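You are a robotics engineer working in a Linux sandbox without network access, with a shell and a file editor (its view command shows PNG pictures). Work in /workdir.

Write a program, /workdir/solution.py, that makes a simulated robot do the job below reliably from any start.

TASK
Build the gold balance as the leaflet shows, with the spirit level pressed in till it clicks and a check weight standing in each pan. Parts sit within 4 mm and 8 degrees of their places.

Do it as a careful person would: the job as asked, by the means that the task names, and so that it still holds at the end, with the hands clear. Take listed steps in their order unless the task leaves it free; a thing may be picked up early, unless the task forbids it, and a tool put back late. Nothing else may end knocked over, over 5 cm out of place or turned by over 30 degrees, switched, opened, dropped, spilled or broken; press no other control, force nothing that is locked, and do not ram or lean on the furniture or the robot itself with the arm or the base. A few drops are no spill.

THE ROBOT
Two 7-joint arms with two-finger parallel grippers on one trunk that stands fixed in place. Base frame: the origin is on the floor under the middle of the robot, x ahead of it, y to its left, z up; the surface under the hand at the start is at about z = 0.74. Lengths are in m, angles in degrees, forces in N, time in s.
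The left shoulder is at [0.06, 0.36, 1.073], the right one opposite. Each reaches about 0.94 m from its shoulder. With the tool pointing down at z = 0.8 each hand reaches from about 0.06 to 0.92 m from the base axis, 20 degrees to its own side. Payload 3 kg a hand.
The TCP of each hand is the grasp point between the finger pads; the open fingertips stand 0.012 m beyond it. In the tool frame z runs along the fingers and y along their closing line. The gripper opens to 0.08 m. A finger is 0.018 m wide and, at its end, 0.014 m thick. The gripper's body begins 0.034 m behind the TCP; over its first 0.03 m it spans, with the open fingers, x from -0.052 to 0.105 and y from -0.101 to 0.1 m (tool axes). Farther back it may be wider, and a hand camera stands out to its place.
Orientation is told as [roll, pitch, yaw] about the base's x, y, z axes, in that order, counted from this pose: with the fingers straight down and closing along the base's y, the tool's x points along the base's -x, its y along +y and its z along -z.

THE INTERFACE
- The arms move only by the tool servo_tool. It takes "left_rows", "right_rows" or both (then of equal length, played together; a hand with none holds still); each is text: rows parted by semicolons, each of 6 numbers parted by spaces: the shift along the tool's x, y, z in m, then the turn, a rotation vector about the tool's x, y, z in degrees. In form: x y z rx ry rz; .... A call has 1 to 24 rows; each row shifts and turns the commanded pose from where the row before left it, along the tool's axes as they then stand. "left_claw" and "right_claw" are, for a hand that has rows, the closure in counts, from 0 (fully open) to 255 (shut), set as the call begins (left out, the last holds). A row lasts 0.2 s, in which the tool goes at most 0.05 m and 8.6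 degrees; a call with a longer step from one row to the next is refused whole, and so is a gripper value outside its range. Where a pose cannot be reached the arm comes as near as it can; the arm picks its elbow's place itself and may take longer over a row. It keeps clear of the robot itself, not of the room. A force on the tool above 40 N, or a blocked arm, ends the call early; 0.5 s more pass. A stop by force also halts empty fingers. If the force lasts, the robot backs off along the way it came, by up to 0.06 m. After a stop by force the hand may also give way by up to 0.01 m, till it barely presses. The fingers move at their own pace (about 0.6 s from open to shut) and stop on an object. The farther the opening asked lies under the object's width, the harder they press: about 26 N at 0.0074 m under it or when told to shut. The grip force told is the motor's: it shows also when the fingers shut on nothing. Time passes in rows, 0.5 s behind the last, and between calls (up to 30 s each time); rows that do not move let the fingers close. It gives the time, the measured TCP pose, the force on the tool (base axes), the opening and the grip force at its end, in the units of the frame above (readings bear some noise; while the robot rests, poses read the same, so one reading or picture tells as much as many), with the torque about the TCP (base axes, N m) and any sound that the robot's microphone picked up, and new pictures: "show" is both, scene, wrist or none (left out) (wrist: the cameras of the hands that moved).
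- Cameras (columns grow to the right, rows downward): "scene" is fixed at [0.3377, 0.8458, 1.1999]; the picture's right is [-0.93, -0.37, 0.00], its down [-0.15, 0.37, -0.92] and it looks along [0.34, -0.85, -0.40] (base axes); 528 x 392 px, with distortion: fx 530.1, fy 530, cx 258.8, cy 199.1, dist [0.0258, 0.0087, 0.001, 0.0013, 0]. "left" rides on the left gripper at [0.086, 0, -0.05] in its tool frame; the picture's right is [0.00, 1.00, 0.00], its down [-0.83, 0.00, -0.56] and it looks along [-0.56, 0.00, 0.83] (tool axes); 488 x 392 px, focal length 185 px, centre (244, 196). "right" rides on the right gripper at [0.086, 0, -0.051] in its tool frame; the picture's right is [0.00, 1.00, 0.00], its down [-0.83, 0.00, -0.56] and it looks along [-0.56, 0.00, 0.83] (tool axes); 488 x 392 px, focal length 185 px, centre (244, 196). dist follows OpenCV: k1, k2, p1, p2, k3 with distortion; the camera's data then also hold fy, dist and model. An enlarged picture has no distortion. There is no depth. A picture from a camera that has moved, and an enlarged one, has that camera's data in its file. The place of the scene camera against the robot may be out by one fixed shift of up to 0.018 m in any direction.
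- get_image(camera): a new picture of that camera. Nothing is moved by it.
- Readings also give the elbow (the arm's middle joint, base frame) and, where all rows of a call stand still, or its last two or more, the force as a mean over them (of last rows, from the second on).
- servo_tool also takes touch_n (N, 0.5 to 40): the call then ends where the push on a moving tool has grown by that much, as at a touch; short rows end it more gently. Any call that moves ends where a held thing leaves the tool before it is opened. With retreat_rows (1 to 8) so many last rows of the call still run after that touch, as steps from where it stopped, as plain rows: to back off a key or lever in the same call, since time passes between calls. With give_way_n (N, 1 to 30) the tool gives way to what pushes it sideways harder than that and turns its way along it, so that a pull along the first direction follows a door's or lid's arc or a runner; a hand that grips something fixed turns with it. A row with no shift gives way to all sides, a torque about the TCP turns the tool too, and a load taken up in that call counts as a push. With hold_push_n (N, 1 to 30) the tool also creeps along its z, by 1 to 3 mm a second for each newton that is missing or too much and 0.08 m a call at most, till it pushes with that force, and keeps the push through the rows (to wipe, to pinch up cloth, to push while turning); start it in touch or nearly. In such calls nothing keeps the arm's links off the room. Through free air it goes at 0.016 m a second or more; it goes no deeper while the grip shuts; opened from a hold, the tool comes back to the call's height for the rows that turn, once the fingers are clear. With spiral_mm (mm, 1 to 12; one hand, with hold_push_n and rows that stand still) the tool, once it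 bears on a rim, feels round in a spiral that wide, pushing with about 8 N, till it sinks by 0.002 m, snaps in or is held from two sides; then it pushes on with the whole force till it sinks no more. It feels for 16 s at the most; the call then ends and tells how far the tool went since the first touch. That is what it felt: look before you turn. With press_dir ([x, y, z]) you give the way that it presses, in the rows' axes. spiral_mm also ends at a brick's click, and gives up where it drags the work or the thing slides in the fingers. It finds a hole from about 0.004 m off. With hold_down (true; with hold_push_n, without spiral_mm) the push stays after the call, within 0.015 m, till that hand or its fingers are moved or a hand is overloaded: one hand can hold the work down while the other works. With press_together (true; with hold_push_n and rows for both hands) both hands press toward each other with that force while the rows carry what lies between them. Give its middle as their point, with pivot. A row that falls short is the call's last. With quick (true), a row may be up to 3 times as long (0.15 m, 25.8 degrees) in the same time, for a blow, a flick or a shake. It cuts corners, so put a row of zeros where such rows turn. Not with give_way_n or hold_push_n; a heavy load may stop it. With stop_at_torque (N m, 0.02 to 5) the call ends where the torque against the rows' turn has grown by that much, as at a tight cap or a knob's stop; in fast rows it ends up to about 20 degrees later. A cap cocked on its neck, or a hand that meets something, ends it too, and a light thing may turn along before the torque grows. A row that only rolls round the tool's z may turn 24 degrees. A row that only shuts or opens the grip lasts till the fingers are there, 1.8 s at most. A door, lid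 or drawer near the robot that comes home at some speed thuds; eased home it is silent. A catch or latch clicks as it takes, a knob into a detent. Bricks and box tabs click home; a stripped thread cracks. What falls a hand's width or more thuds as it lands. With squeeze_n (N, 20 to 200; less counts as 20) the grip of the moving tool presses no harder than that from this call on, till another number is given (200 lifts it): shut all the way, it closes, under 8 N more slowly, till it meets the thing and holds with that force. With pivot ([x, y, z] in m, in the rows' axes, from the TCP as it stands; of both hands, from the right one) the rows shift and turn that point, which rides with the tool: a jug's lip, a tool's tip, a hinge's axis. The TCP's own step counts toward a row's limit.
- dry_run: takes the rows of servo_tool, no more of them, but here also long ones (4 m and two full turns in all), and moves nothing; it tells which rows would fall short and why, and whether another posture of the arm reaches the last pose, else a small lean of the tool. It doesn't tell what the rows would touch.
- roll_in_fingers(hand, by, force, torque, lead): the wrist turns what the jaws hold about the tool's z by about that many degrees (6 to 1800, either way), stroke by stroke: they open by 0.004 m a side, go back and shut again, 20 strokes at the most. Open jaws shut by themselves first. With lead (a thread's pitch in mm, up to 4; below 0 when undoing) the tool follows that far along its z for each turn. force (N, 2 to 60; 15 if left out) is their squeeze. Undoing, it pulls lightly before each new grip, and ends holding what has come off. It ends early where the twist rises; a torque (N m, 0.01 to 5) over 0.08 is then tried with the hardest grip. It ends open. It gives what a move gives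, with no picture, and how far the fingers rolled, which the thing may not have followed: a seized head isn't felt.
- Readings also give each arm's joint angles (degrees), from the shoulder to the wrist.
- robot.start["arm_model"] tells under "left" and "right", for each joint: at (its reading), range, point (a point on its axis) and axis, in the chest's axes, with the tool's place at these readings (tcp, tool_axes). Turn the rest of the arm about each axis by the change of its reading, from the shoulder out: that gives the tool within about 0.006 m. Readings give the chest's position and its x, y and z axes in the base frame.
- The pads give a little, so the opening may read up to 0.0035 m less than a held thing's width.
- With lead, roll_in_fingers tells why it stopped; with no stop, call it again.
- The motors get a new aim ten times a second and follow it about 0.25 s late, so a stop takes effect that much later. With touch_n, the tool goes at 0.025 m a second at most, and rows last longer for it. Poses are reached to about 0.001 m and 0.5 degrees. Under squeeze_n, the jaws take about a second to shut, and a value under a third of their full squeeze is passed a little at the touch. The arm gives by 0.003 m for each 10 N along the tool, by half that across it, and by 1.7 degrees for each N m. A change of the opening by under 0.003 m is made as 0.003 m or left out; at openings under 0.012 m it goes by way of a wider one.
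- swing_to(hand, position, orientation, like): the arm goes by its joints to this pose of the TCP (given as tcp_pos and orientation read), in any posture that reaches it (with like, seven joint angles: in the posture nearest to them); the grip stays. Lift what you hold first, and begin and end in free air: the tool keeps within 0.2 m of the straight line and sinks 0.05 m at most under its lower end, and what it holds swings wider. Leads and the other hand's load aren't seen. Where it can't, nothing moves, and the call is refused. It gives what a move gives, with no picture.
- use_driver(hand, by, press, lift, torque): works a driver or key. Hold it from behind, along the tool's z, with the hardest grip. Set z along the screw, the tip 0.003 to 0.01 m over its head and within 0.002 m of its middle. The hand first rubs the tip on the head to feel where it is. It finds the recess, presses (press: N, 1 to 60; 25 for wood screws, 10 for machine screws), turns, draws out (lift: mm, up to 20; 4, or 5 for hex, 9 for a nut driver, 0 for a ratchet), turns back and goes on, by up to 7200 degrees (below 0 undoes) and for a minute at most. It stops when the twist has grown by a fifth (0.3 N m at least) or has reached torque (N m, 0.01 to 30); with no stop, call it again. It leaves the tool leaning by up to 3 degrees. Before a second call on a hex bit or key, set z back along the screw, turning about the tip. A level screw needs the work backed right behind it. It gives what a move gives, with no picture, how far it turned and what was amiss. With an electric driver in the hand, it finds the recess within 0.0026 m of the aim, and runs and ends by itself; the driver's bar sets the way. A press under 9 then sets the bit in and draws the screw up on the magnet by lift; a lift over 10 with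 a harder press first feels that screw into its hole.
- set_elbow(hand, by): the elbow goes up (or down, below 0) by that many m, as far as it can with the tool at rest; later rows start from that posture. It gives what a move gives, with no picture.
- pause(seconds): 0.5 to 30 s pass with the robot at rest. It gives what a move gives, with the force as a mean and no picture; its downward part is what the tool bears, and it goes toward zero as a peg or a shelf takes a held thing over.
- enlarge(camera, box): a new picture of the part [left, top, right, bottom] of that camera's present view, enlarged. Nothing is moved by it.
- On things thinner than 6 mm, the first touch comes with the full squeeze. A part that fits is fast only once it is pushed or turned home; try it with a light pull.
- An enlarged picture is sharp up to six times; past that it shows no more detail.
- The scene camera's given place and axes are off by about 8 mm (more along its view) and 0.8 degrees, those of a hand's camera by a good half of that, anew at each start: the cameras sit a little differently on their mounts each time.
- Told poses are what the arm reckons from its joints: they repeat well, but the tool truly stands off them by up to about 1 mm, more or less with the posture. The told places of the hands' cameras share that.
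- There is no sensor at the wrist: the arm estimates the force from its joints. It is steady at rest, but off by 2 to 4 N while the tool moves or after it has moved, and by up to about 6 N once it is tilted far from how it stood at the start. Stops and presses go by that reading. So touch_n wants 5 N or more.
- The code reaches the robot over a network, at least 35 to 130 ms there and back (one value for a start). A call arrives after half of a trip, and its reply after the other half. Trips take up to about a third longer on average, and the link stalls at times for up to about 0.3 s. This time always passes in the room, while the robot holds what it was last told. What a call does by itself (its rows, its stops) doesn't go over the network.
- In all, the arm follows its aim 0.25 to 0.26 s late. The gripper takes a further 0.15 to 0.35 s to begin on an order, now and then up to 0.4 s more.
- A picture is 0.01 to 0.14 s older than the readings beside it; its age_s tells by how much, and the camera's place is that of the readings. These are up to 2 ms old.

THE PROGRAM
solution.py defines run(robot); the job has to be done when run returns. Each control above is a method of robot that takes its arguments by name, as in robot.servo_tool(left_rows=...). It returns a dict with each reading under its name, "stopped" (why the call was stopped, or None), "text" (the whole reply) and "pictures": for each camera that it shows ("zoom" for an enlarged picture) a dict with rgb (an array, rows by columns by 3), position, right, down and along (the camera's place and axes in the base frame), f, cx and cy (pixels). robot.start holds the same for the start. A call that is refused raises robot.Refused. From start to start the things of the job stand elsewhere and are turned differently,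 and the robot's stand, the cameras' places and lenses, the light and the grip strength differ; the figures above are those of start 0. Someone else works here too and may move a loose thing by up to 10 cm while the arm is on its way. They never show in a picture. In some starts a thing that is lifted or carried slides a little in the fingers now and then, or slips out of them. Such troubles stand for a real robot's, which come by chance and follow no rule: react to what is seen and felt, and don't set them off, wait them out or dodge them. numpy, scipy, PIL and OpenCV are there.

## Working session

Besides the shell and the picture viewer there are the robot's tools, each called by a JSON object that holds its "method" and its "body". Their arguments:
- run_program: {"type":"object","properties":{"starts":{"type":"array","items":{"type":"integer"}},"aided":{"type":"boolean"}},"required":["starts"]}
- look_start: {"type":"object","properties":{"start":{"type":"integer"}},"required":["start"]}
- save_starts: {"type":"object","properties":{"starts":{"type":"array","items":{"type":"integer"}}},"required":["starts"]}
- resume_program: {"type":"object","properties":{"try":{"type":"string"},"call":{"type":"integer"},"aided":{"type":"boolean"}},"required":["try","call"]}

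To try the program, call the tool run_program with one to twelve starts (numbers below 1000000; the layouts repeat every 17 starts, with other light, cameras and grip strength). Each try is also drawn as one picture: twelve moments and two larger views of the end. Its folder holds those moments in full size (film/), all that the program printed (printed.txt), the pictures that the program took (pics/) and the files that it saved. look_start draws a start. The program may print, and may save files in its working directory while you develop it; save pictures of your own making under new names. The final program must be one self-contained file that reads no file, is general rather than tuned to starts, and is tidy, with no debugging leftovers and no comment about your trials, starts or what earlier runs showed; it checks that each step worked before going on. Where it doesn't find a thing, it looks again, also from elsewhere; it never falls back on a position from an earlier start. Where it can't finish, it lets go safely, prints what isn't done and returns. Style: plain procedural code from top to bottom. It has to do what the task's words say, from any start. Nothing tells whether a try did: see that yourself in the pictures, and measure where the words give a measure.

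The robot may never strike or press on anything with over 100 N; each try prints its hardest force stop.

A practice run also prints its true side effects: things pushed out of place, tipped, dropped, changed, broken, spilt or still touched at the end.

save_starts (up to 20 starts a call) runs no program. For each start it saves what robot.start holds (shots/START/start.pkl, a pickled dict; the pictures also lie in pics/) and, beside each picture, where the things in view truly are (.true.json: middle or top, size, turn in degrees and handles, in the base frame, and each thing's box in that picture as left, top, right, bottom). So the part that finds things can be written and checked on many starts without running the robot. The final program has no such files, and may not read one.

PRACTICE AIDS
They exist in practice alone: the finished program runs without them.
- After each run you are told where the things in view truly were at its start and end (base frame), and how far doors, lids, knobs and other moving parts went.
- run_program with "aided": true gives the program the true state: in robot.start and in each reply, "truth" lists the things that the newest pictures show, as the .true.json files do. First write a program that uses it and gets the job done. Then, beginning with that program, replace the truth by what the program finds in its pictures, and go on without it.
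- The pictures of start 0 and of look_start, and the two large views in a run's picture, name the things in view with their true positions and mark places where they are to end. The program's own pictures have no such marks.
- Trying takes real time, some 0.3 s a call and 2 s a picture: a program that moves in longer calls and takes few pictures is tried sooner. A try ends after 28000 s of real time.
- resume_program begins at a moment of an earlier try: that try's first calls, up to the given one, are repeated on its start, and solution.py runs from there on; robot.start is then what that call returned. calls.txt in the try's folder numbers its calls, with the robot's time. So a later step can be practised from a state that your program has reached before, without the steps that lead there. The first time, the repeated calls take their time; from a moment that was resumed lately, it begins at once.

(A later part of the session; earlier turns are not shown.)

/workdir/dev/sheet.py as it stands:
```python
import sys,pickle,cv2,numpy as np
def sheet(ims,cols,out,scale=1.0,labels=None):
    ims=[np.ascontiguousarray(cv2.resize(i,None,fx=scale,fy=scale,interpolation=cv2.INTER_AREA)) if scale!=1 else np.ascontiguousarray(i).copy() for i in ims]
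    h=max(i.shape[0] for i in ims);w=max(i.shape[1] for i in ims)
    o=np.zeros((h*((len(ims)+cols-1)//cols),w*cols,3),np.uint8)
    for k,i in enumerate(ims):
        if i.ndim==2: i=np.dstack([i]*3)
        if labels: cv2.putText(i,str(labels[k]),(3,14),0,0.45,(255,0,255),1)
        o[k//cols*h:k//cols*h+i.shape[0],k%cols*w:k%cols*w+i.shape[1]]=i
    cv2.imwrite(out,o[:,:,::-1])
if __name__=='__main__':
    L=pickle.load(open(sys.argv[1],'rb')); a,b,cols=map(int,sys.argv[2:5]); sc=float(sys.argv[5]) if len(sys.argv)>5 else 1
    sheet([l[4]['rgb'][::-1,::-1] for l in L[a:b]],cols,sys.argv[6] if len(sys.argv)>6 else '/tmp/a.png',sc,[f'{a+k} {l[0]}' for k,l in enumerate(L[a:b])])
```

```bash
cd /workdir; cat src/20_shapes.py src/30_fit.py src/40_calib.py
```

```text
# ---------------------------------------------------------------- shapes, as convex solids and edges

def box(x0, x1, y0, y1, z0, z1):
    return dict(low=np.array([x0, y0, z0]) * MM, high=np.array([x1, y1, z1]) * MM, frame=np.eye(4))


def tipped(solid, frame):
    return dict(solid, frame=frame)


def lathe(*profile, at=(0, 0)):
    """A round solid from its (radius, height) corners, foot first."""
    return dict(profile=np.array(profile) * MM, at=np.array([*at, 0]) * MM)


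def ring(radius, height, at=(0, 0), sunk=0):
    """A circle that shows on a top face, or that far down in a mouth."""
    angles = np.linspace(0, 2 * np.pi, 25)
    x, y = at[0] + radius * np.cos(angles), at[1] + radius * np.sin(angles)
    return dict(line=np.c_[x, y, 0 * x + height - sunk] * MM, sunk=sunk * MM)


def oblong(x0, x1, y0, y1, height, sunk=0):
    line = [[x, y, height - sunk] for x, y in [(x0, y0), (x1, y0), (x1, y1), (x0, y1), (x0, y0)]]
    return dict(line=np.array(line) * MM, sunk=sunk * MM)


def spread(start, end, spacing):
    count = max(1, int(round(norm(end - start) / spacing)))
    return start + np.outer((np.arange(count) + 0.5) / count, end - start)


def box_parts(solid, spacing):
    """A box's planes, corners, and edge points with their tangents and the normals of both faces."""
    low, high, frame = solid['low'], solid['high'], solid['frame']
    axes = frame[:3, :3].T
    planes = np.r_[np.c_[axes, high + axes @ frame[:3, 3]], np.c_[-axes, -low - axes @ frame[:3, 3]]]
    edges = []
    for along, side_a, side_b in itertools.product(range(3), (-1, 1), (-1, 1)):
        a, b = (along + 1) % 3, (along + 2) % 3
        start = low.copy()
        start[a], start[b] = (high if side_a > 0 else low)[a], (high if side_b > 0 else low)[b]
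        for point in spread(start, start + np.eye(3)[along] * (high - low), spacing):
            edges.append([apply(frame, point), axes[along], side_a * axes[a], side_b * axes[b]])
    return np.tile(planes, (3, 1)), apply(frame, np.array(list(itertools.product(*zip(low, high))))), edges


def lathe_parts(solid, spacing):
    """A round solid's cones (planes and corners), the points of its rims, and points along its wall."""
    profile, at = solid['profile'], solid['at']
    angles = np.arange(16) * np.pi / 8
    outward = np.c_[np.cos(angles), np.sin(angles), 0 * angles]
    cones, rims, walls = [], [], []
    for (r0, z0), (r1, z1) in zip(profile, profile[1:]):
        if z1 > z0:
            slope = (r1 - r0) / (z1 - z0)
            sides = np.c_[outward - slope * UP, outward @ at + 0.98 * r0 - slope * z0] / np.hypot(1, slope)
            corners = np.r_[outward * r0 + z0 * UP, outward * r1 + z1 * UP] + at
            cones.append((np.r_[sides, [[0, 0, 1, z1], [0, 0, -1, -z0]]], corners))
            walls += [[*at[:2], z, r, slope] for r, z in spread(np.array([r0, z0]), np.array([r1, z1]), spacing)]
    steps = unit(np.diff(np.r_[[[0, profile[0, 1]]], profile, [[0, profile[-1, 1]]]], axis=0))
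    for (r, z), before, after in zip(profile, steps, steps[1:]):
        if before[0] * after[1] - before[1] * after[0] > 0.05:
            out_r, out_z = unit([before[1] + after[1], -before[0] - after[0]])
            for angle in np.linspace(0, 2 * np.pi, max(8, int(2 * np.pi * r / spacing)), endpoint=False):
                radial = np.array([np.cos(angle), np.sin(angle), 0])
                rims.append([at + r * radial + z * UP, np.cross(UP, radial), out_r * radial + out_z * UP])
    return cones, rims, walls


def grid(low, high, spacing):
    """Points that fill a box, with its corners."""
    counts = np.ceil((np.array(high) - low) / spacing - 1e-6).astype(int) + 1
    return np.array(list(itertools.product(*map(np.linspace, low, high, counts))))


def skin_of(solid, spacing):
    """Points all over a solid's surface."""
    if 'profile' not in solid:
        points = grid(solid['low'], solid['high'], spacing)
        return apply(solid['frame'], points[((points == solid['low']) | (points == solid['high'])).any(1)])
    profile, points = np.r_[[[0, solid['profile'][0, 1]]], solid['profile']], []
    for start, end in zip(profile, profile[1:]):
        for r, z in np.linspace(end, start, int(norm(end - start) / spacing) + 1, endpoint=False):
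            angles = np.linspace(0, 2 * np.pi, max(8, int(2 * np.pi * r / spacing)), endpoint=False)
            points.append(np.c_[r * np.cos(angles), r * np.sin(angles), 0 * angles + z] + solid['at'])
    return np.vstack(points)


def gap_to(planes, points):
    """About how far points are outside the nearest solid; below zero inside."""
    return (np.tensordot(points, planes[..., :3], (-1, -1)) - planes[..., 3]).max(-1).min(-1)


def ray_spans(planes, origins, directions):
    """For each ray and solid, where the ray enters and leaves; it misses where it would leave first."""
    room = planes[..., 3] - np.tensordot(origins, planes[..., :3], (-1, -1))
    rate = np.tensordot(directions, planes[..., :3], (-1, -1)) + 1e-12
    cuts = room / rate
    return np.where(rate < 0, cuts, -np.inf).max(-1), np.where(rate > 0, cuts, np.inf).min(-1)


def make_shape(solids, marks=(), spacing=1.5, skin=8):
    spacing *= MM
    pieces, edges, creases, walls = [], [], [], []
    for solid in solids:
        if 'profile' in solid:
            cones, rims, wall = lathe_parts(solid, spacing)
            pieces, edges, walls = pieces + cones, edges + rims, walls + wall
        else:
            planes, corners, crease = box_parts(solid, spacing)
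            pieces, creases = pieces + [(planes, corners)], creases + crease
    planes = np.array([piece[0] for piece in pieces])
    for point, tangent, a, b in creases:
        if gap_to(planes, point + 0.1 * MM * np.array([a - b, b - a])).min() > 0:
            edges.append([point, tangent, unit(a + b)])
    edges = [[point, tangent, point + 0.2 * MM * out] for point, tangent, out in edges]
    plain = len(edges)
    for mark in marks:
        for start, end in zip(mark['line'], mark['line'][1:]):
            lift = (mark['sunk'] + 0.2 * MM) * UP
            edges += [[point, unit(end - start), point + lift] for point in spread(start, end, spacing)]
    corners = [piece[1] for piece in pieces]
    low, high = np.vstack(corners).min(0), np.vstack(corners).max(0)
    cloud = np.random.default_rng(0).uniform(low, high, (4000, 3))
    return dict(planes=planes, corners=corners, edges=np.array(edges), plain=plain,
                walls=np.array(walls).reshape(-1, 5), inside=cloud[gap_to(planes, cloud) < -0.5 * MM][:12],
                skin=np.vstack([skin_of(solid, skin * MM) for solid in solids]),
                middle=(low + high) / 2, size=high - low, round=all('profile' in solid for solid in solids),
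                fine_skin=np.vstack([skin_of(solid, 2 * spacing) for solid in solids]).astype(np.float32))


def outline(shape, eye):
    """The shape's edges as seen from a point: points, tangents, and whether each bounds it or is a mark."""
    edges = [shape['edges']]
    axis, radius, slope = shape['walls'][:, :3], shape['walls'][:, 3], shape['walls'][:, 4]
    to_eye = eye - axis
    cosine = (radius + slope * to_eye[:, 2]) / (np.hypot(to_eye[:, 0], to_eye[:, 1]) + 1e-9)
    for side in (-1, 1):
        angle = np.arctan2(to_eye[:, 1], to_eye[:, 0]) + side * np.arccos(np.clip(cosine, -1, 1))
        radial = np.c_[np.cos(angle), np.sin(angle), 0 * angle]
        points = axis + radius[:, None] * radial
        wall = np.stack([points, unit(slope[:, None] * radial + UP), points + 0.2 * MM * radial], 1)
        edges.append(wall[abs(cosine) < 0.97])
    points, tangents, probes = np.concatenate(edges).transpose(1, 0, 2)
    sight = unit(eye - probes)
    enters, leaves = ray_spans(shape['planes'], probes, sight)
    hits = enters < leaves
    marked = (np.arange(len(points)) >= shape['plain']) & (np.arange(len(points)) < len(shape['edges']))
    shown = ~(hits & (leaves > 0)).any(1) & (abs((tangents * sight).sum(1)) < 0.96)
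    shown &= ~marked | (sight[:, 2] > np.where(probes[:, 2] - points[:, 2] > 0.3 * MM, 0.7, 0.25))
    return points[shown], tangents[shown], (marked | ~hits.any(1))[shown]


def hidden_by(things, points, eye):
    """Which points lie behind any of the things, a list of (kind, pose)."""
    hidden = np.zeros(len(points), bool)
    centre = points.mean(0)
    reach = norm(points - centre, axis=1).max()
    for kind, where in things:
        shape = SHAPES[kind]
        middle = apply(where, shape['middle'])
        share = np.clip((middle - eye) @ (centre - eye) / norm(centre - eye) ** 2, 0, 1)
        if norm(eye + share * (centre - eye) - middle) < norm(shape['size']) / 2 + reach:
            local = apply(inv(where), points)
            enters, leaves = ray_spans(shape['planes'], local, unit(apply(inv(where), eye) - local))
            hidden |= ((enters < leaves - 0.1 * MM) & (leaves > 1.5 * MM)).any(1)
    return hidden


# ---------------------------------------------------------------- fitting a shape to pictures

def edge_offsets(view, pixels, normals, reach):
    """How far along its normal the likeliest edge lies from each pixel, and how clear it is (0 to 1)."""
    if 'smooth' not in view:
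        view['smooth'] = cv2.GaussianBlur(np.sqrt(view['rgb'].astype(np.float32) + 8), (0, 0), 0.9)
        view['grain'] = float(np.median(norm(view['smooth'][:, 2:] - view['smooth'][:, :-2], axis=2)))
    steps = np.arange(-int(reach) - 3, int(reach) + 4)
    across = pixels[:, None] + steps[:, None] * normals[:, None]
    tangents = normals[:, None, ::-1] * [1, -1]
    colours = sum(sample(view['smooth'], across + k * tangents) for k in (-2, 0, 2)) / 3
    slope = norm(colours[:, 2:] - colours[:, :-2], axis=2)
    before, here, after = slope[:, :-2], slope[:, 1:-1], slope[:, 2:]
    offsets = steps[2:-2] + np.clip(peak_shift(before, here, after), -0.5, 0.5)
    strength = np.maximum(here - 1.2 * view['grain'], 0) * ((here >= before) & (here > after))
    clarity = strength / (strength + 0.35)
    rows, best = np.arange(len(pixels)), (clarity * np.exp(-(offsets / reach) ** 2)).argmax(1)
    return offsets[rows, best], clarity[rows, best]


def edge_readings(shape, where, view, reach, cover):
    """For the shape's edges in one view: points, the way across each edge, its offset, clarity and weight."""
    camera = camera_of(view)
    eye = camera[:3, 3]
    points, tangents, bounding = outline(shape, apply(inv(where), eye))
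    points, tangents = apply(where, points), tangents @ where[:3, :3].T
    pixels = project(view, points)
    keep = in_picture(view, pixels, 5)
    if keep.any():
        keep[keep] = ~hidden_by(list(cover) + view.get('own hand', []), points[keep], eye)
    if not keep.any():
        return np.zeros((0, 9))
    points, tangents, pixels = points[keep], tangents[keep], pixels[keep]
    across = unit(np.cross(tangents, points - eye))
    normals = unit(project(view, points + 0.1 * MM * tangents) - pixels)[:, ::-1] * [1, -1]
    scale = ((project(view, points + 0.1 * MM * across) - pixels) * normals).sum(1) / (0.1 * MM)
    offsets, clarity = edge_offsets(view, pixels, normals, max(1.5, reach * np.median(abs(scale))))
    return np.c_[points, across, offsets * scale / (scale ** 2 + 1), clarity, np.where(bounding[keep], 1.0, 0.25)]


def fit(kind, guess, views, cover=(), slack=(4, 4, 4, 10, 10, 10), reaches=(2, 1.2, 0.7, 0.5), about=None):
    """The pose near the guess at which the shape's edges lie best on those of the views, and how well (0 to 1).

    slack tells how far it may be from the guess, in mm along and degrees about the axes of a frame at its middle,
    or of the frame given as about."""
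    shape, slack = SHAPES[kind], np.r_[np.array(slack[:3]) * MM, np.radians(slack[3:])]
    about = pose(apply(guess, shape['middle'])) if about is None else about
    axes = about[:3, :3]
    change, where, quality = np.zeros(6), guess, 0.0
    for reach in np.repeat(reaches, 2) * MM:
        readings = np.vstack([edge_readings(shape, where, view, reach, cover) for view in views])
        if len(readings) < 12:
            return guess, 0.0
        across, (offsets, clarity, weights) = readings[:, 3:6], readings[:, 6:].T
        rates = np.c_[across @ axes, np.cross(readings[:, :3] - apply(about, change[:3]), across) @ axes]
        stiffness = np.diag(slack ** -2.0)
        if shape['round']:
            spin = np.r_[np.zeros(3), where[:3, 2] @ axes]
            stiffness = stiffness + 1e4 * np.outer(spin, spin)
        step = np.zeros(6)
        for _ in range(4):
            trust = weights * clarity / (1 + ((offsets - rates @ step) / (0.4 * reach)) ** 2) / (0.6 * MM) ** 2
            step = np.linalg.solve(rates.T * trust @ rates + stiffness, rates.T * trust @ offsets - stiffness @ change)
        change += step
        where = about @ nudge(change) @ inv(about) @ guess
        quality = np.average(clarity * np.exp(-((offsets - rates @ step) / reach) ** 2), weights=weights)
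    return where, quality


# ---------------------------------------------------------------- camera calibration

def vein_matches(views, base, height, search):
    """Pixel pairs of the same patches of marble in the first view and in each other view."""
    step, half = 0.4 * MM, 25
    x, y = np.meshgrid(np.arange(-75 * MM, 75 * MM, step), np.arange(-155 * MM, 155 * MM, step))
    grid = apply(base, np.dstack([x, y, 0 * x]))
    grid[..., 2] = height
    flats = []
    for view in views:
        pixels = project(view, grid)
        grey = sample(cv2.cvtColor(view['rgb'], cv2.COLOR_RGB2GRAY).astype(np.float32), pixels)
        veins = cv2.GaussianBlur(grey, (0, 0), 1.2) - cv2.GaussianBlur(grey, (0, 0), 6)
        flats.append((np.tanh(veins / 8), in_picture(view, pixels), pixels))
    plain = (abs(x) < 48 * MM) & (abs(y) < 128 * MM) & flats[0][1]
    for hole_x, hole_y in [(0, 90 * MM), (0, -90 * MM), (0, 0), (-30 * MM, 0)]:
        plain &= np.hypot(x - hole_x, y - hole_y) > 13 * MM
    reach = int(search / step)
    matches = []
    for row, col in itertools.product(range(0, x.shape[0], 18), range(0, x.shape[1], 18)):
        patch = np.s_[row - half:row + half + 1, col - half:col + half + 1]
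        if min(row, col) < half + reach or not plain[patch].all():
            continue
        window = np.s_[row - half - reach:row + half + reach + 1, col - half - reach:col + half + reach + 1]
        for index, (flat, shown, pixels) in enumerate(flats[1:], 1):
            likeness = cv2.matchTemplate(flat[window], flats[0][0][patch], cv2.TM_CCOEFF_NORMED)
            i, j = np.unravel_index(likeness.argmax(), likeness.shape)
            if likeness[i, j] < 0.65 or not (0 < i < likeness.shape[0] - 1 and 0 < j < likeness.shape[1] - 1):
                continue
            r, c = row - reach + i, col - reach + j
            if shown[r - half:r + half + 1, c - half:c + half + 1].all():
                spot = [[[c + peak_shift(*likeness[i, j - 1:j + 2]), r + peak_shift(*likeness[i - 1:i + 2, j])]]]
                matches.append([index, *flats[0][2][row, col], *sample(pixels, np.array(spot))[0, 0]])
    return np.array(matches).reshape(-1, 5)


def peak_shift(before, peak, after):
    return 0.5 * (after - before) / np.maximum(2 * peak - before - after, 1e-9)


def solve_mount(views, base):
    """Sets the camera's mount so that the marble lies alike in all views; gives its height and the misfit."""
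    hand = views[0]['hand']
    guess = np.r_[np.zeros(6), base[2, 3]]

    def misfits(values, matches):
        fix = nudge(values)
        gaps = [values[:6] / [50, 50, 50, 100, 100, 100]]
        first = on_level(views[0], matches[:, 1:3], values[6], views[0]['told'] @ fix)
        for index, view in enumerate(views):
            own = matches[:, 0] == index
            gaps.append((on_level(view, matches[own, 3:], values[6], view['told'] @ fix) - first[own])[:, :2].ravel())
        return np.concatenate(gaps) / MM

    for search, scale in [(24 * MM, 1.0), (8 * MM, 0.4), (2.5 * MM, 0.3)]:
        MOUNT_FIX[hand] = nudge(guess)
        matches = vein_matches(views, base, guess[6], search)
        for loss in ('soft_l1', 'cauchy'):
            guess = least_squares(misfits, guess, args=(matches,), loss=loss, f_scale=scale, x_scale=0.01).x
    MOUNT_FIX[hand] = nudge(guess)
    used = (np.bincount(matches[:, 0].astype(int), minlength=len(views)) >= 4).sum()
    return guess[6], np.median(abs(misfits(guess, matches))) * MM if used >= 4 else np.inf
```

```bash
cd /workdir; cat src/35_search.py
```

```text
# ---------------------------------------------------------------- searching pictures for things

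def cells_of(points):
    """Indices of points in a height map, whose cells are 1 mm wide."""
    cells = np.rint((points[..., :2] - MAP_CORNER) / MM).astype(int)
    return np.clip(cells[..., 0], 0, MAP_SIZE[0] - 1), np.clip(cells[..., 1], 0, MAP_SIZE[1] - 1)


def table_height():
    return FIXTURES['base'][2, 3] + TABLE_TOP * MM if FIXTURES else TABLE_ABOUT


def height_map(things, under=None):
    """The height of the things, a list of (kind, pose), as seen from above; on the table or on another map."""
    heights = np.full(MAP_SIZE, table_height() if under is None else under, np.float32)
    for kind, where in things:
        for planes, corners in zip(SHAPES[kind]['planes'], SHAPES[kind]['corners']):
            rows, cols = cells_of(apply(where, corners))
            patch = np.s_[rows.min():rows.max() + 1, cols.min():cols.max() + 1]
            x, y = np.mgrid[patch] * MM + MAP_CORNER[:, None, None]
            enters, leaves = ray_spans(planes[None], apply(inv(where), np.dstack([x, y, 0 * x])), where[2, :3])
            heights[patch] = np.maximum(heights[patch], np.where(enters < leaves, leaves, 0)[..., 0])
    return heights


def ground_map():
    """The heights on which loose parts may rest; they don't rest on the leaflet's slope."""
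    leaflet = height_map([('leaflet', FIXTURES['leaflet'])]) > table_height() + 8 * MM
    return height_map(FIXTURES.items()) + np.float32(0.3) * leaflet


def sunk_by(poses, points, heights):
    """For each pose, how far the deepest of the points that ride with it lies under the height map."""
    depths = []
    for some in np.array_split(poses.astype(np.float32), len(poses) // 500 + 1):
        cloud = apply_each(some, points.astype(np.float32))
        depths.append((heights[cells_of(cloud)] - cloud[..., 2]).max(1))
    return np.concatenate(depths)


def set_down(kind, poses, heights):
    """The poses, each raised or lowered till the part rests on the height map."""
    return raised(poses, sunk_by(poses, evenly(SHAPES[kind]['skin'], 100), heights))


def colour_maps(rgb):
    """How much each pixel looks like each material, from 0 to 1."""
    red, green, blue = cv2.split(cv2.GaussianBlur(rgb.astype(np.float32), (0, 0), 1.0) + 6)
    top = np.maximum(np.maximum(red, green), blue)
    yellow = (np.minimum(red, green) - blue) / top
    mat = ramp((green - (red + blue) / 2) / top, 0.07, 0.13) * ramp(green / red, 0.9, 1.0) * ramp(yellow, 0.45, 0.35)
    grey = ramp((red - blue) / top, 0.4, 0.25) * (1 - 0.7 * mat)
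    around = cv2.medianBlur(np.minimum(top, 255).astype(np.uint8), 61) + np.float32(1)
    return dict(mat=mat, grey=grey, brass=ramp(yellow, 0.3, 0.46), red=ramp((red - green) / top, 0.35, 0.5),
                lime=ramp(yellow, 0.25, 0.4) * ramp(green / red, 0.95, 1.05), dark=ramp(top / around, 0.65, 0.4),
                black=grey * ramp(top / around, 0.95, 0.7))


def edge_field(rgb):
    """Thin, sharp edges as vectors whose angle is twice that of the edge's normal and whose length is up to 1."""
    shades = np.sqrt(rgb.astype(np.float32) + 8)
    fine, coarse = (np.gradient(cv2.GaussianBlur(shades, (0, 0), blur), axis=(0, 1)) for blur in (0.8, 3))
    squares = ((fine[1] + 1j * fine[0]) ** 2).sum(2)
    slope, angle = np.sqrt(abs(squares)), np.angle(squares)
    pixels = np.dstack(np.mgrid[:rgb.shape[0], :rgb.shape[1]][::-1])
    across = np.dstack([np.cos(angle / 2), np.sin(angle / 2)])
    ridge = (slope >= sample(slope, pixels + across)) & (slope > sample(slope, pixels - across))
    strength = np.maximum(slope - norm(np.dstack(coarse), axis=2) - 1.5 * np.median(slope), 0) * ridge
    return np.dstack([np.cos(angle), np.sin(angle)]) * (strength / (strength + 0.12))[..., None]


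def silhouette(view, kind, where):
    """The pixels that a thing covers, and a few round them."""
    mask = np.zeros(view['rgb'].shape[:2], np.uint8)
    for corners in SHAPES[kind]['corners']:
        pixels = np.clip(project(view, apply(where, corners)), -9999, 9999)
        cv2.fillConvexPoly(mask, cv2.convexHull(pixels.round().astype(np.int32)), 1)
    return cv2.dilate(mask, np.ones((5, 5))) > 0


def search_maps(view):
    """The view with maps of its materials and of its edges, without the edges of the board and the base."""
    field = edge_field(view['rgb']).astype(np.float32)
    for kind in ('base', 'board'):
        points, tangents, _ = outline(SHAPES[kind], apply(inv(FIXTURES[kind]), camera_of(view)[:3, 3]))
        ends = project(view, apply(FIXTURES[kind], points[:, None] + 2 * MM * tangents[:, None] * [[-1], [1]]))
        cv2.polylines(field, list(ends[in_picture(view, ends[:, 0], -9)].round().astype(np.int32)), False, (0, 0), 2)
    maps = colour_maps(view['rgb']) | {blur: cv2.GaussianBlur(field, (0, 0), blur) * 2.3 * blur for blur in BLURS}
    busy = cv2.GaussianBlur(norm(field, axis=2), (0, 0), 2)
    bent = cv2.GaussianBlur(norm(field, axis=2), (0, 0), 6) - norm(cv2.GaussianBlur(field, (0, 0), 6), axis=2)
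    maps['steel'] = maps['grey'] * ramp(busy, 0.02, 0.09) * ramp(bent, 0.003, 0.02)
    maps['steel'][silhouette(view, 'base', FIXTURES['base'])] *= 0.6
    return view | maps


def explain_away(views, kind, where):
    """Wipes a thing that was found off the views' maps."""
    for view in views:
        mask = silhouette(view, kind, where)
        for name in ('brass', 'steel', 'black', 'red') + (() if kind == 'leaflet' else BLURS):
            view[name][mask] *= 0.5 if kind == 'leaflet' else 0


def evenly(points, count):
    return points[np.linspace(0, len(points) - 1, count).astype(int)]


@functools.lru_cache(None)
def stencil(kind, polar, azimuth):
    """As seen from a direction: points of a shape's outline, the next points along it, and points in and beside it."""
    shape = SHAPES[kind]
    eye = shape['middle'] + (turn('z', azimuth) @ turn('y', polar + 1))[:3, 2] * 0.33
    points, tangents, bounding = outline(shape, eye)
    picks = evenly(np.repeat(np.arange(len(points)), np.where(bounding, 4, 1)), 36)
    points, tangents = points[picks], tangents[picks]
    across = unit(np.cross(tangents, points - eye)) * 3.5 * MM
    beside = np.r_[points + across, points - across]
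    enters, leaves = ray_spans(shape['planes'], beside, unit(eye - beside))
    outside = evenly(beside[(enters > leaves).all(1)], 14)
    return np.r_[points, points + MM * tangents, shape['inside'], outside].astype(np.float32)


def likeness(kind, poses, views, blur):
    """For each pose, how well the views show the shape's outline and material there (0 to about 0.6)."""
    shape, total, shown = SHAPES[kind], np.zeros(len(poses)), np.zeros(len(poses))
    middles = poses[:, :3, :3] @ shape['middle'] + poses[:, :3, 3]
    for view in views:
        camera = camera_of(view)
        near = np.flatnonzero(in_picture(view, project(view, middles), -max(shape['size']) * view['f']))
        for some in np.array_split(near, len(near) // 4000 + 1) if len(near) else []:
            axes = poses[some, :3, :3]
            sight = unit(np.einsum('nji,nj->ni', axes, camera[:3, 3] - middles[some]))
            azimuth = np.arctan2(sight[:, 1], sight[:, 0])
            if shape['round']:
                axes, azimuth = axes @ Rotation.from_rotvec(np.outer(azimuth, UP)).as_matrix(), 0 * azimuth
            steps = np.rint(np.degrees([np.arccos(sight[:, 2]), azimuth % (2 * np.pi)]) / [[10], [20]]).astype(int)
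            keys, index = np.unique(steps[0] * 100 + steps[1], return_inverse=True)
            points = np.array([stencil(kind, key // 100 * 10, key % 100 * 20) for key in keys])[index]
            local = points @ (axes.transpose(0, 2, 1) @ camera[:3, :3]).astype(np.float32)
            local += ((poses[some, :3, 3] - camera[:3, 3]) @ camera[:3, :3])[:, None]
            pixels = local[..., :2] / local[..., 2:] * np.float32(view['f']) + view['centre'].astype(np.float32)
            on, along, inside, outside = np.split(pixels, [36, 72, 84], 1)
            (u, v), field, seen = np.moveaxis(along - on, 2, 0), sample(view[blur], on), in_picture(view, on)
            edges = (field[..., 0] * (v * v - u * u) - field[..., 1] * 2 * u * v) / (u * u + v * v + 1e-6)
            material = view[MATERIAL[kind]]
            colour = (0.2 + 0.8 * sample(material, inside).mean(1)) * (1 - 0.6 * sample(material, outside).mean(1))
            total[some] += (np.clip(edges, -0.1, 0.8) * seen).mean(1) * colour
            shown[some] += seen.mean(1)
    return total / (shown + 0.6)


def best_apart(kind, poses, scores, count, gap):
    """The best poses, of which no two are within the gap of each other all over, and few at any one spot."""
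    shape = SHAPES[kind]
    probes = shape['middle'] + np.r_[np.diag(shape['size']), -np.diag(shape['size'])] / 2
    order = np.argsort(-scores)[:12000]
    places = (poses[order, :3, :3] @ probes.T + poses[order, :3, 3:])[..., [2, 5] if shape['round'] else slice(6)]
    chosen, crowd = [], np.zeros(len(order))
    while len(order) and len(chosen) < count:
        chosen.append(order[0])
        crowd += norm((places - places[0]).mean(2), axis=1) < 15 * MM
        others = (norm(places - places[0], axis=1).max(1) > gap) & (crowd < count / 4)
        order, places, crowd = order[others], places[others], crowd[others]
    return poses[chosen], scores[chosen]


def improve(kind, poses, views, heights, shift, angles, blur):
    """For each pose, the best of a cloud of poses about it, each resting on the height map."""
    middle = SHAPES[kind]['middle']
    changes = np.r_[np.zeros((1, 5)), np.random.default_rng(len(poses)).normal(size=(79, 5))]
    cloud = np.repeat(poses[:, None], len(changes), 1)
    cloud[..., :3, :3] = Rotation.from_rotvec(changes[:, 2:] * angles, degrees=True).as_matrix() @ cloud[..., :3, :3]
    cloud[..., :3, 3] += (poses[:, None, :3, :3] - cloud[..., :3, :3]) @ middle
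    cloud[..., :2, 3] += changes[:, :2] * shift
    cloud = set_down(kind, cloud.reshape(-1, 4, 4), heights)
    scores = likeness(kind, cloud, views, blur)
    best = scores.reshape(len(poses), -1).argmax(1) + np.arange(len(poses)) * len(changes)
    return cloud[best], scores[best]


def poses_at(kind, spots, rest, yaws):
    """Poses that rest in one way, at each yaw, with the shape's middle over each spot."""
    turns = np.array([turn('z', yaw) @ rest @ pose(-SHAPES[kind]['middle']) for yaw in yaws])
    poses = np.repeat(turns[None], len(spots), 0)
    poses[..., :2, 3] += spots[:, None, :2]
    return poses.reshape(-1, 4, 4)


def likely_poses(kind, rest, yaws, views, heights, area):
    """Poses of a part that rests in one way, at those spots in an area (x0, x1, y0, y1) that show its material."""
    shape = SHAPES[kind]
    bulk = apply(rest, shape['inside'])[:, 2].mean() - apply(rest, shape['skin'])[:, 2].min()
    spots = np.mgrid[area[0]:area[1]:3.5 * MM, area[2]:area[3]:3.5 * MM].transpose(1, 2, 0)
    points = np.dstack([spots, heights[cells_of(spots)] + bulk])
    total, shown = 0, 0.5
    for view in views:
        pixels = project(view, points)
        total = total + sample(cv2.GaussianBlur(view[MATERIAL[kind]], (0, 0), 4), pixels) * in_picture(view, pixels)
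        shown = shown + in_picture(view, pixels)
    sign = np.where(heights[cells_of(spots)] < heights.min() + 50 * MM, total / shown, 0)
    sign = sign / (0.1 + ndimage.maximum_filter(sign, 7)) * (sign > 0.12)
    yaws = yaws[:1] if shape['round'] and abs(rest[2, 2]) > 0.999 else yaws
    count = min(70000 // (len(yaws) * len(RESTS[kind])), 4000, (sign > 0).sum())
    return poses_at(kind, spots.reshape(-1, 2)[np.argsort(-sign.ravel())[:count]], rest, yaws)


def in_holders(kind, area=(-9, 9, -9, 9)):
    """The poses in which a kind of part can stand in the board's holders in an area."""
    places = [FIXTURES['board'] @ pose(np.array(place) * MM) for place in HOLDERS.get(kind, [()])[0]]
    return np.array([place @ turn('z', yaw) for place in places for yaw in ((0, 180) if kind == 'pillar' else (0,))
                     if area[0] < place[0, 3] < area[1] and area[2] < place[1, 3] < area[3]]).reshape(-1, 4, 4)


def search(kind, views, heights, area):
    """The likeliest poses of a kind of part in an area, with their likeness, best first."""
    step = min(22.5, np.degrees(14 * MM / max(SHAPES[kind]['size'])))
    yaws = np.arange(0, 180 if kind in ('beam', 'collar') else 360, step)
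    poses = np.concatenate([likely_poses(kind, rest, yaws, views, heights, area) for rest in RESTS[kind]])
    if len(poses):
        poses = set_down(kind, poses, heights)
        poses, scores = best_apart(kind, poses, likeness(kind, poses, views, BLURS[0]), 60, 8 * MM)
        for count, shift, blur in [(40, 2, BLURS[0]), (24, 1.3, BLURS[1]), (16, 0.8, BLURS[1]), (10, 0.5, BLURS[1])]:
            angles = shift * step * np.array([0.35, 0.35, 0.2])
            poses, scores = best_apart(kind, *improve(kind, poses, views, heights, shift * MM, angles, blur), count, 5 * MM)
    held = in_holders(kind, area)
    favour = np.r_[np.ones(len(poses)), np.full(len(held), 3 if kind == 'plate' else 1.5)]
    scores = likeness(kind, np.r_[poses, held], views, BLURS[1]) * favour
    return best_apart(kind, np.r_[poses, held], scores, 12, 5 * MM)


def find_board(views):
    """The pose of the job board, from the outline of its green mat."""
    height = TABLE_ABOUT + (BOARD_TOP - TABLE_TOP) * MM
    x, y = np.mgrid[0.2:1.1:2 * MM, -0.7:0.7:2 * MM]
    points, green, shown = np.dstack([x, y, 0 * x + height]), 0, 1e-3
    for view in views:
        pixels = project(view, points)
        green = green + sample(colour_maps(view['rgb'])['mat'], pixels) * in_picture(view, pixels)
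        shown = shown + in_picture(view, pixels)
    labels, count = ndimage.label(ndimage.binary_opening(green / shown > 0.5, iterations=2))
    if not count:
        return None
    mat = labels == np.bincount(labels.ravel())[1:].argmax() + 1
    centre, sides, angle = cv2.minAreaRect(points[mat][:, :2].astype(np.float32))
    if abs(np.sort(sides) - SHAPES['board']['size'][:2]).max() > 0.04:
        return None
    middle = SHAPES['board']['middle']
    return pose((*centre, height)) @ turn('z', (angle + 45) % 90 - 45) @ pose((-middle[0], -middle[1], -BOARD_TOP * MM))


def find_leaflet(views):
    """The pose of the leaflet behind the board, and its likeness."""
    base = FIXTURES['base']
    spots = apply(base, np.mgrid[0.15:0.4:6 * MM, -0.3:0.3:6 * MM, 0:1].reshape(3, -1).T)
    poses = poses_at('leaflet', spots, RESTS['leaflet'][0], np.arange(-27, 28, 3))
    poses[:, 2, 3] = table_height()
    poses, scores = best_apart('leaflet', poses, likeness('leaflet', poses, views, 2.5), 20, 10 * MM)
    for shift, blur in [(4, 2.5), (2, 2.5), (1, 1.2)]:
        poses, scores = improve('leaflet', poses, views, height_map([]), shift * MM, [0, 0, shift / 3], blur)
    return poses[scores.argmax()], scores.max()


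def find_parts(kinds, views, heights, area, ruled_out=()):
    """Finds a part for each of the kinds, look-alikes together; gives (kind, pose, likeness) for those that show."""
    found = []
    for group in LOOK_ALIKES:
        wanted = [kind for kind in kinds if kind in group]
        sites = []
        for kind in dict.fromkeys(wanted):
            for where, score in zip(*search(kind, views, heights, area)):
                middle = apply(where, SHAPES[kind]['middle'])
                if any(norm((middle - spot)[:2]) < 15 * MM for spot in ruled_out):
                    continue
                apart = max(17 * MM, 0.45 * max(SHAPES[kind]['size'][:2]))
                site = next((site for site in sites if norm((site['middle'] - middle)[:2]) < apart), None)
                if site is None:
                    sites.append(site := dict(middle=middle))
                site.setdefault(kind, (kind, where, score))
        table = [[site.get(kind, (kind, None, 0)) for site in sites] for kind in wanted]
        scores = np.array([[entry[2] for entry in row] for row in table]).reshape(len(wanted), len(sites))
        for row, col in zip(*linear_sum_assignment(scores, maximize=True)):
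            if scores[row, col] > 0.06:
                found.append(table[row][col])
                explain_away(views, *table[row][col][:2])
    return found


def sign_of(kind, where, maps):
    """How far the spots that tell a part's ends apart show as they should (-1 to 1; 0 where none can be seen)."""
    total, weight = 0.0, 0.05
    for (colour, places, facing), view in itertools.product(SIGNS.get(kind, ()), maps):
        points = apply(where, np.array(places) * MM)
        square = ramp(unit(camera_of(view)[:3, 3] - points.mean(0)) @ where[:3, :3] @ facing, 0.2 + 0.25 * (colour == 'dark'), 0.7)
        total += square * (2 * sample(view[colour], project(view, points)[None]).mean() - 1)
        weight += square
    return total / weight


def end_for_end(kind, where):
    middle = SHAPES[kind]['middle']
    return where @ pose(middle) @ turn('z' if kind == 'plate' else 'y', 180) @ pose(-middle)


def squared_up(kind, where):
    """The pose turned about the part's middle till its axis is exactly upright, level or upside down."""
    middle, axis = SHAPES[kind]['middle'], where[:3, 2]
    direction = UP * np.sign(axis[2]) if abs(axis[2]) > 0.7 else unit(axis * [1, 1, 0])
    return turned_onto(where @ pose(middle), 2, direction) @ pose(-middle)


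def best_fit(guesses, views, maps, cover):
    """Fits each guess, a (kind, pose), to close views; gives the best kind, its pose and its merit."""
    results = []
    for kind, guess in guesses:
        where, quality = fit(kind, guess, views, cover, reaches=(2.5, 1.3, 0.7, 0.5))
        results.append((kind, where, quality + 0.15 * sign_of(kind, where, maps)))
        if kind in ('level', 'post', 'plate', 'weight') and quality > 0.3:
            where, quality = fit(kind, end_for_end(kind, where), views, cover, reaches=(0.7, 0.5))
            results.append((kind, where, quality + 0.15 * sign_of(kind, where, maps)))
    return max(results, key=lambda result: result[2])


def close_maps(views, point):
    """Search maps of close views, at the scale of the survey's."""
    scales = [view['f'] * MM / norm(camera_of(view)[:3, 3] - point) for view in views]
    return [search_maps(shrunk(view, max(1.0, scale / 1.6))) for view, scale in zip(views, scales)]


def identify(kinds, guess, views, cover):
    """Which of the kinds the close views show near the guess, a (kind, pose); with its pose and merit."""
    middle = apply(guess[1], SHAPES[guess[0]]['middle'])
    maps, heights = close_maps(views, middle), ground_map()
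    for kind, where in cover:
        if kind not in FIXTURES:
            explain_away(maps, kind, where)
    guesses = [guess, (guess[0], squared_up(*guess))]
    for kind in kinds:
        poses, scores = search(kind, maps, heights, (middle[:2, None] + [-22 * MM, 22 * MM]).ravel())
        guesses += [(kind, where) for where in poses[:2]] + [(kind, squared_up(kind, where)) for where in poses[:1]]
    return best_fit(guesses, views, maps, cover)
```

```bash
cd /workdir; cat dev/t11.py dev/t14.py dev/load.py dev/t17.py; ls; ls dev; ls /workdir/*.pkl /tmp/*.pkl 2>/dev/null | head -40
```

```text
exec(open('/workdir/dev/load.py').read())
class Fake:
    Refused=ValueError
    def dry_run(self,**k): return dict(text='ok')
R=Fake()
def note(tag,t,part,plan):
    dev_plan(part,plan); DEV['log'][-1]=f'{tag:14s} {time.time()-t:.1f}s '+DEV['log'][-1]
    if plan: plan['part']['pose']=tidied(plan['part']['kind'],plan['goal'])
for s in (map(int,sys.argv[1:]) if len(sys.argv)>1 else STARTS):
    FIXTURES.clear(); SEATED.clear(); DEV['log'].clear()
    F,Lo=pickle.load(open(f'/workdir/dev/cache_{s}.pkl','rb')); FIXTURES.update(F); LOOSE[:]=Lo
    for h in HANDS: AIM[h]=parking_pose(h)
    H=height_map(FIXTURES.items())
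    for p in list(LOOSE):
        c=apply(p['pose'],SHAPES[p['kind']]['middle'])
        if min(norm(c-t['centre']) for t in truth(s) if NAMES.get(t['name'])==p['kind'])>0.02: LOOSE[:]=[q for q in LOOSE if q is not p]; continue
        if p['kind']=='pillar' and c[2]>0.8: p['pose']=in_holders('pillar')[0]
        elif p['kind'] not in ('plate','pointer') and (abs(p['pose'][2,2])>0.95 or (p['kind']!='carrier' and abs(p['pose'][2,2])<0.3)): p['pose']=set_down(p['kind'],squared_up(p['kind'],p['pose'])[None],H)[0]
        p['pose']=tidied(p['kind'],p['pose'])
    t0=time.time()
    for p in list(LOOSE):
        t=time.time()
        if gets_hemmed_in(p): note('early '+p['kind'],t,p,next_move(R,p,seat_of(p['kind']),False,[(FIXTURES['base'][:3,3],0.14)]))
    for name in SEATS:
        kind=SEATS[name][0]; done=None
        for i in range(5):
            parts=sorted([p for p in LOOSE if p['kind']==kind],key=lambda p:norm(p['pose'][:3,3]-seat_pose(name)[:3,3]))
            if not parts: break
            t=time.time(); plan=None
            for part in parts: plan=plan or next_move(R,part,name)
            plan=plan or room_making_move(R,parts[0],name)
            note(name,t,parts[0],plan)
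            if plan is None: break
            if plan['onto']:
                if plan['cost']<6 and i==0: DEV['log'].pop()
                done=plan['part']; break
        done=done or (parts[0] if parts else dict(kind=kind)); done['pose']=seat_pose(name); settled(done,name)
    print('== start',s,round(time.time()-t0)); print('\n'.join(DEV['log']),flush=True)
exec(open('/workdir/dev/load.py').read())
s=int(sys.argv[1]); kind=sys.argv[2]; idx=int(sys.argv[3])
F,Lo=pickle.load(open(f'/workdir/dev/cache_{s}.pkl','rb')); FIXTURES.update(F); LOOSE[:]=Lo
part=[p for p in LOOSE if p['kind']==kind][idx]; where=tidied(kind,part['pose']); print(_f(where), where[:3,2], _f(FIXTURES['leaflet']))
maps=obstacle_maps(FIXTURES.items()); own=widened(height_map([(kind,where)]),8)
for closing,*sizes in GRIPS[kind]:
  width,low,high=(np.array(x)*MM for x in sizes)
  g=grips_of(kind,where,closing,width,low,high)
  for hand in HANDS:
    gg=g[np.isfinite(strain(hand,where@g))]
    if not len(gg): continue
    f=fouling(kind,gg,width); gg[:,:3,3]-=gg[:,:3,2]*f[:,None]
    T=where@gg; lf=sunk_by(T,np.r_[finger_skin(width),finger_skin(opening_for(width))],maps[2])+1.5*MM; lb=sunk_by(T,SHAPES['hand']['skin'],np.maximum(maps[6],own))+3*MM
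    lift=np.maximum(lf,lb); g2=drawn_back(gg,where,lift); pu=purchase(g2,low,high)[0]
    le,tw=attitudes(hand,where@g2); print(closing,width,hand,len(gg),(pu>3.5*MM).sum())
    for i in np.argsort(np.maximum(lift,0)+f)[:6]:
        print('  foul %.1f lift f %.1f b %.1f purch %.1f lean %.0f tw %.0f strain %.1f'%(f[i]*1000,lf[i]*1000,lb[i]*1000,pu[i]*1000,norm(le[i]),tw[i],strain(hand,(where@g2)[i][None])[0]))
import glob,pickle,sys,os,time,json
sys.path.insert(0,'/workdir/dev')
from sheet import sheet
for _f in sorted(glob.glob('/workdir/src/*.py')): exec(compile(open(_f).read(),_f,'exec'))
exec(open('/workdir/dev/hooks.py').read())
np.set_printoptions(precision=2,suppress=True,linewidth=200)
def truth(s):
    seen={}
    for c in ['scene','left','right']:
        for t in json.load(open(f'/workdir/shots/{s%17}/pics/000_{c}.true.json'))['things']: seen[(t['name'],tuple(t['centre']))]=t
    return list(seen.values())
def true_base(s):
    return pose(np.array([t for t in truth(s) if t['name']=='red pointer'][0]['centre'])*[1,1,0]+[0.075,-0.26,0.773])
NAMES={'balance pillar':'pillar','gold balance beam':'beam','index plate':'plate','red pointer':'pointer','guide post':'post','trim collar':'collar','pan carrier':'carrier','brass pan':'pan','check weight':'weight','spirit level':'level'}
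def draw(view,things,scale=1,col=(255,0,255)):
    im=cv2.resize(view['rgb'],None,fx=scale,fy=scale,interpolation=cv2.INTER_CUBIC)
    for kind,T in things:
        p,t,b=outline(SHAPES[kind],apply(inv(T),camera_of(view)[:3,3]))
        for (u,v),k in zip((project(view,apply(T,p))+0.5)*scale-0.5,b):
            if abs(u)<5000 and abs(v)<5000: cv2.circle(im,(int(u*16),int(v*16)),14,col if k else (0,255,255),-1,cv2.LINE_AA,4)
    return im
def at_middle(kind,c,R=np.eye(4)):
    return pose(c)@R@pose(-SHAPES[kind]['middle'])
def calib_from(L,s):
    for h in HANDS:
        V=[make_view(h,l[4]) for l in L if l[0]=='calib' and l[1]==h]
        MOUNT_FIX[h]=np.eye(4)
        W=[make_view(h,l[4]) for l in L if l[0]=='survey' and l[1]==h]
        W=[v for v in W if in_picture(v,project(v,apply(true_base(s),np.array([[0,0.05 if h=='left' else -0.05,0]]))))[0]]
        z,m,g,M,res=solve_mount([V[2]]+V[:2]+V[3:]+W,true_base(s))
        idx=np.sort(M[:,0]); print(s,h,round(z*1000,2),round(m*1000,3),g[:3]*1000,np.degrees(g[3:6]),np.array([norm(np.median(res[idx==i],0)) for i in np.unique(idx)]))
def load_run(s,fix=True):
    L=pickle.load(open(glob.glob(f'/workdir/runs/00[78]_start{s}/log.pkl')[0],'rb'))
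    F=pickle.load(open('/workdir/dev/fixes.pkl','rb'))[s]
    for h in HANDS: MOUNT_FIX[h]=F[h] if fix else np.eye(4)
    return L
STARTS=[0,1,2,3,5,6,7,10,12,13,14,15,16]

def load_dev(run):
    D=pickle.load(open(f'/workdir/runs/{run}/dev.pkl','rb'))
    MOUNT_FIX.update(D['fix']); ARM_FIX.update(D['arm']); FIXTURES.clear(); FIXTURES.update(D['fixtures'])
    return D
def V(D,n):
    v=dict(D['views'][n]); v['rgb']=cv2.imdecode(v['rgb'],1); return v
exec(open('/workdir/dev/load.py').read())
def variants(kind,view,tool,hold):
    down=tool[2,:3]*[1,0,1]; pads=tool@pose((0,0,5*MM))@turn('y',np.degrees(np.arctan2(-down[0],-down[2])))
    a=fit(kind,tool@hold,[view],(),(0.7,0.3,0.5,0.5,1.5,0.5),(1.5,1,0.6),pads)
    b=fit(kind,tool@hold,[view],(),(0.7,0.3,4,0.5,10,0.5),(6,4,2.5,1.5,1,0.6),pads)
    c=fit(kind,tool@hold,[view],(),(4,0.3,6,0.5,12,0.5),(6,4,2.5,1.5,1,0.6),pads)
    return pads,[a,b,c]
rng=np.random.default_rng(0); R=[]
for run in sys.argv[1:]:
    D=load_dev(run); seen=collections.Counter()
    for n,v in enumerate(D['views']):
        if 'inhand' not in v: continue
        kind,tool,hold,where,_=v['inhand']; seen[kind]+=1
        if seen[kind]>2: continue
        view=V(D,n); pads,_=None,None
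        down=tool[2,:3]*[1,0,1]; pads=tool@pose((0,0,5*MM))@turn('y',np.degrees(np.arctan2(-down[0],-down[2])))
        for mode,(dx,dz,ry) in dict(none=(0,0,0),down=(0,4,0),rot=(0,1,8*rng.choice([-1,1])),side=(3*rng.choice([-1,1]),0,0)).items():
            h=inv(tool)@pads@inv(pose((dx*MM,0,dz*MM))@turn('y',ry))@inv(pads)@where
            _,res=variants(kind,view,tool,h)
            foot=lambda w:(w[:3,3]-where[:3,3])*1000
            R.append((kind,mode,[(norm(foot(w)[:2]),abs(foot(w)[2]),q) for w,q in res]))
pickle.dump(R,open('/tmp/R_%s.pkl'%sys.argv[1],'wb'))
dev
pics
runs
shots
solution.py
src
start0
build.py
cache_0.pkl
cache_1.pkl
cache_10.pkl
cache_12.pkl
cache_13.pkl
cache_14.pkl
cache_15.pkl
cache_16.pkl
cache_2.pkl
cache_3.pkl
cache_5.pkl
cache_6.pkl
cache_7.pkl
dims.py
e1.py
e2.py
e3.py
e4.py
e5.py
e6.py
e7.py
ed.py
fix0.pkl
fixes.pkl
hooks.py
leaflets.pkl
lib0.py
load.py
sheet.py
t1.py
t10.py
t11.py
t12.py
t13.py
t14.py
t15.py
t16.py
t17.py
t2.py
t3.py
t4.py
t5.py
t6.py
t7.py
t8.py
t9.py
/tmp/R_011_start15.pkl
/tmp/R_011_start3.pkl
/tmp/fits0.pkl
/tmp/found0.pkl
/tmp/found1.pkl
/tmp/found10.pkl
/tmp/found12.pkl
/tmp/found13.pkl
/tmp/found14.pkl
/tmp/found15.pkl
/tmp/found16.pkl
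/tmp/found2.pkl
/tmp/found3.pkl
/tmp/found5.pkl
/tmp/found6.pkl
/tmp/found7.pkl
```

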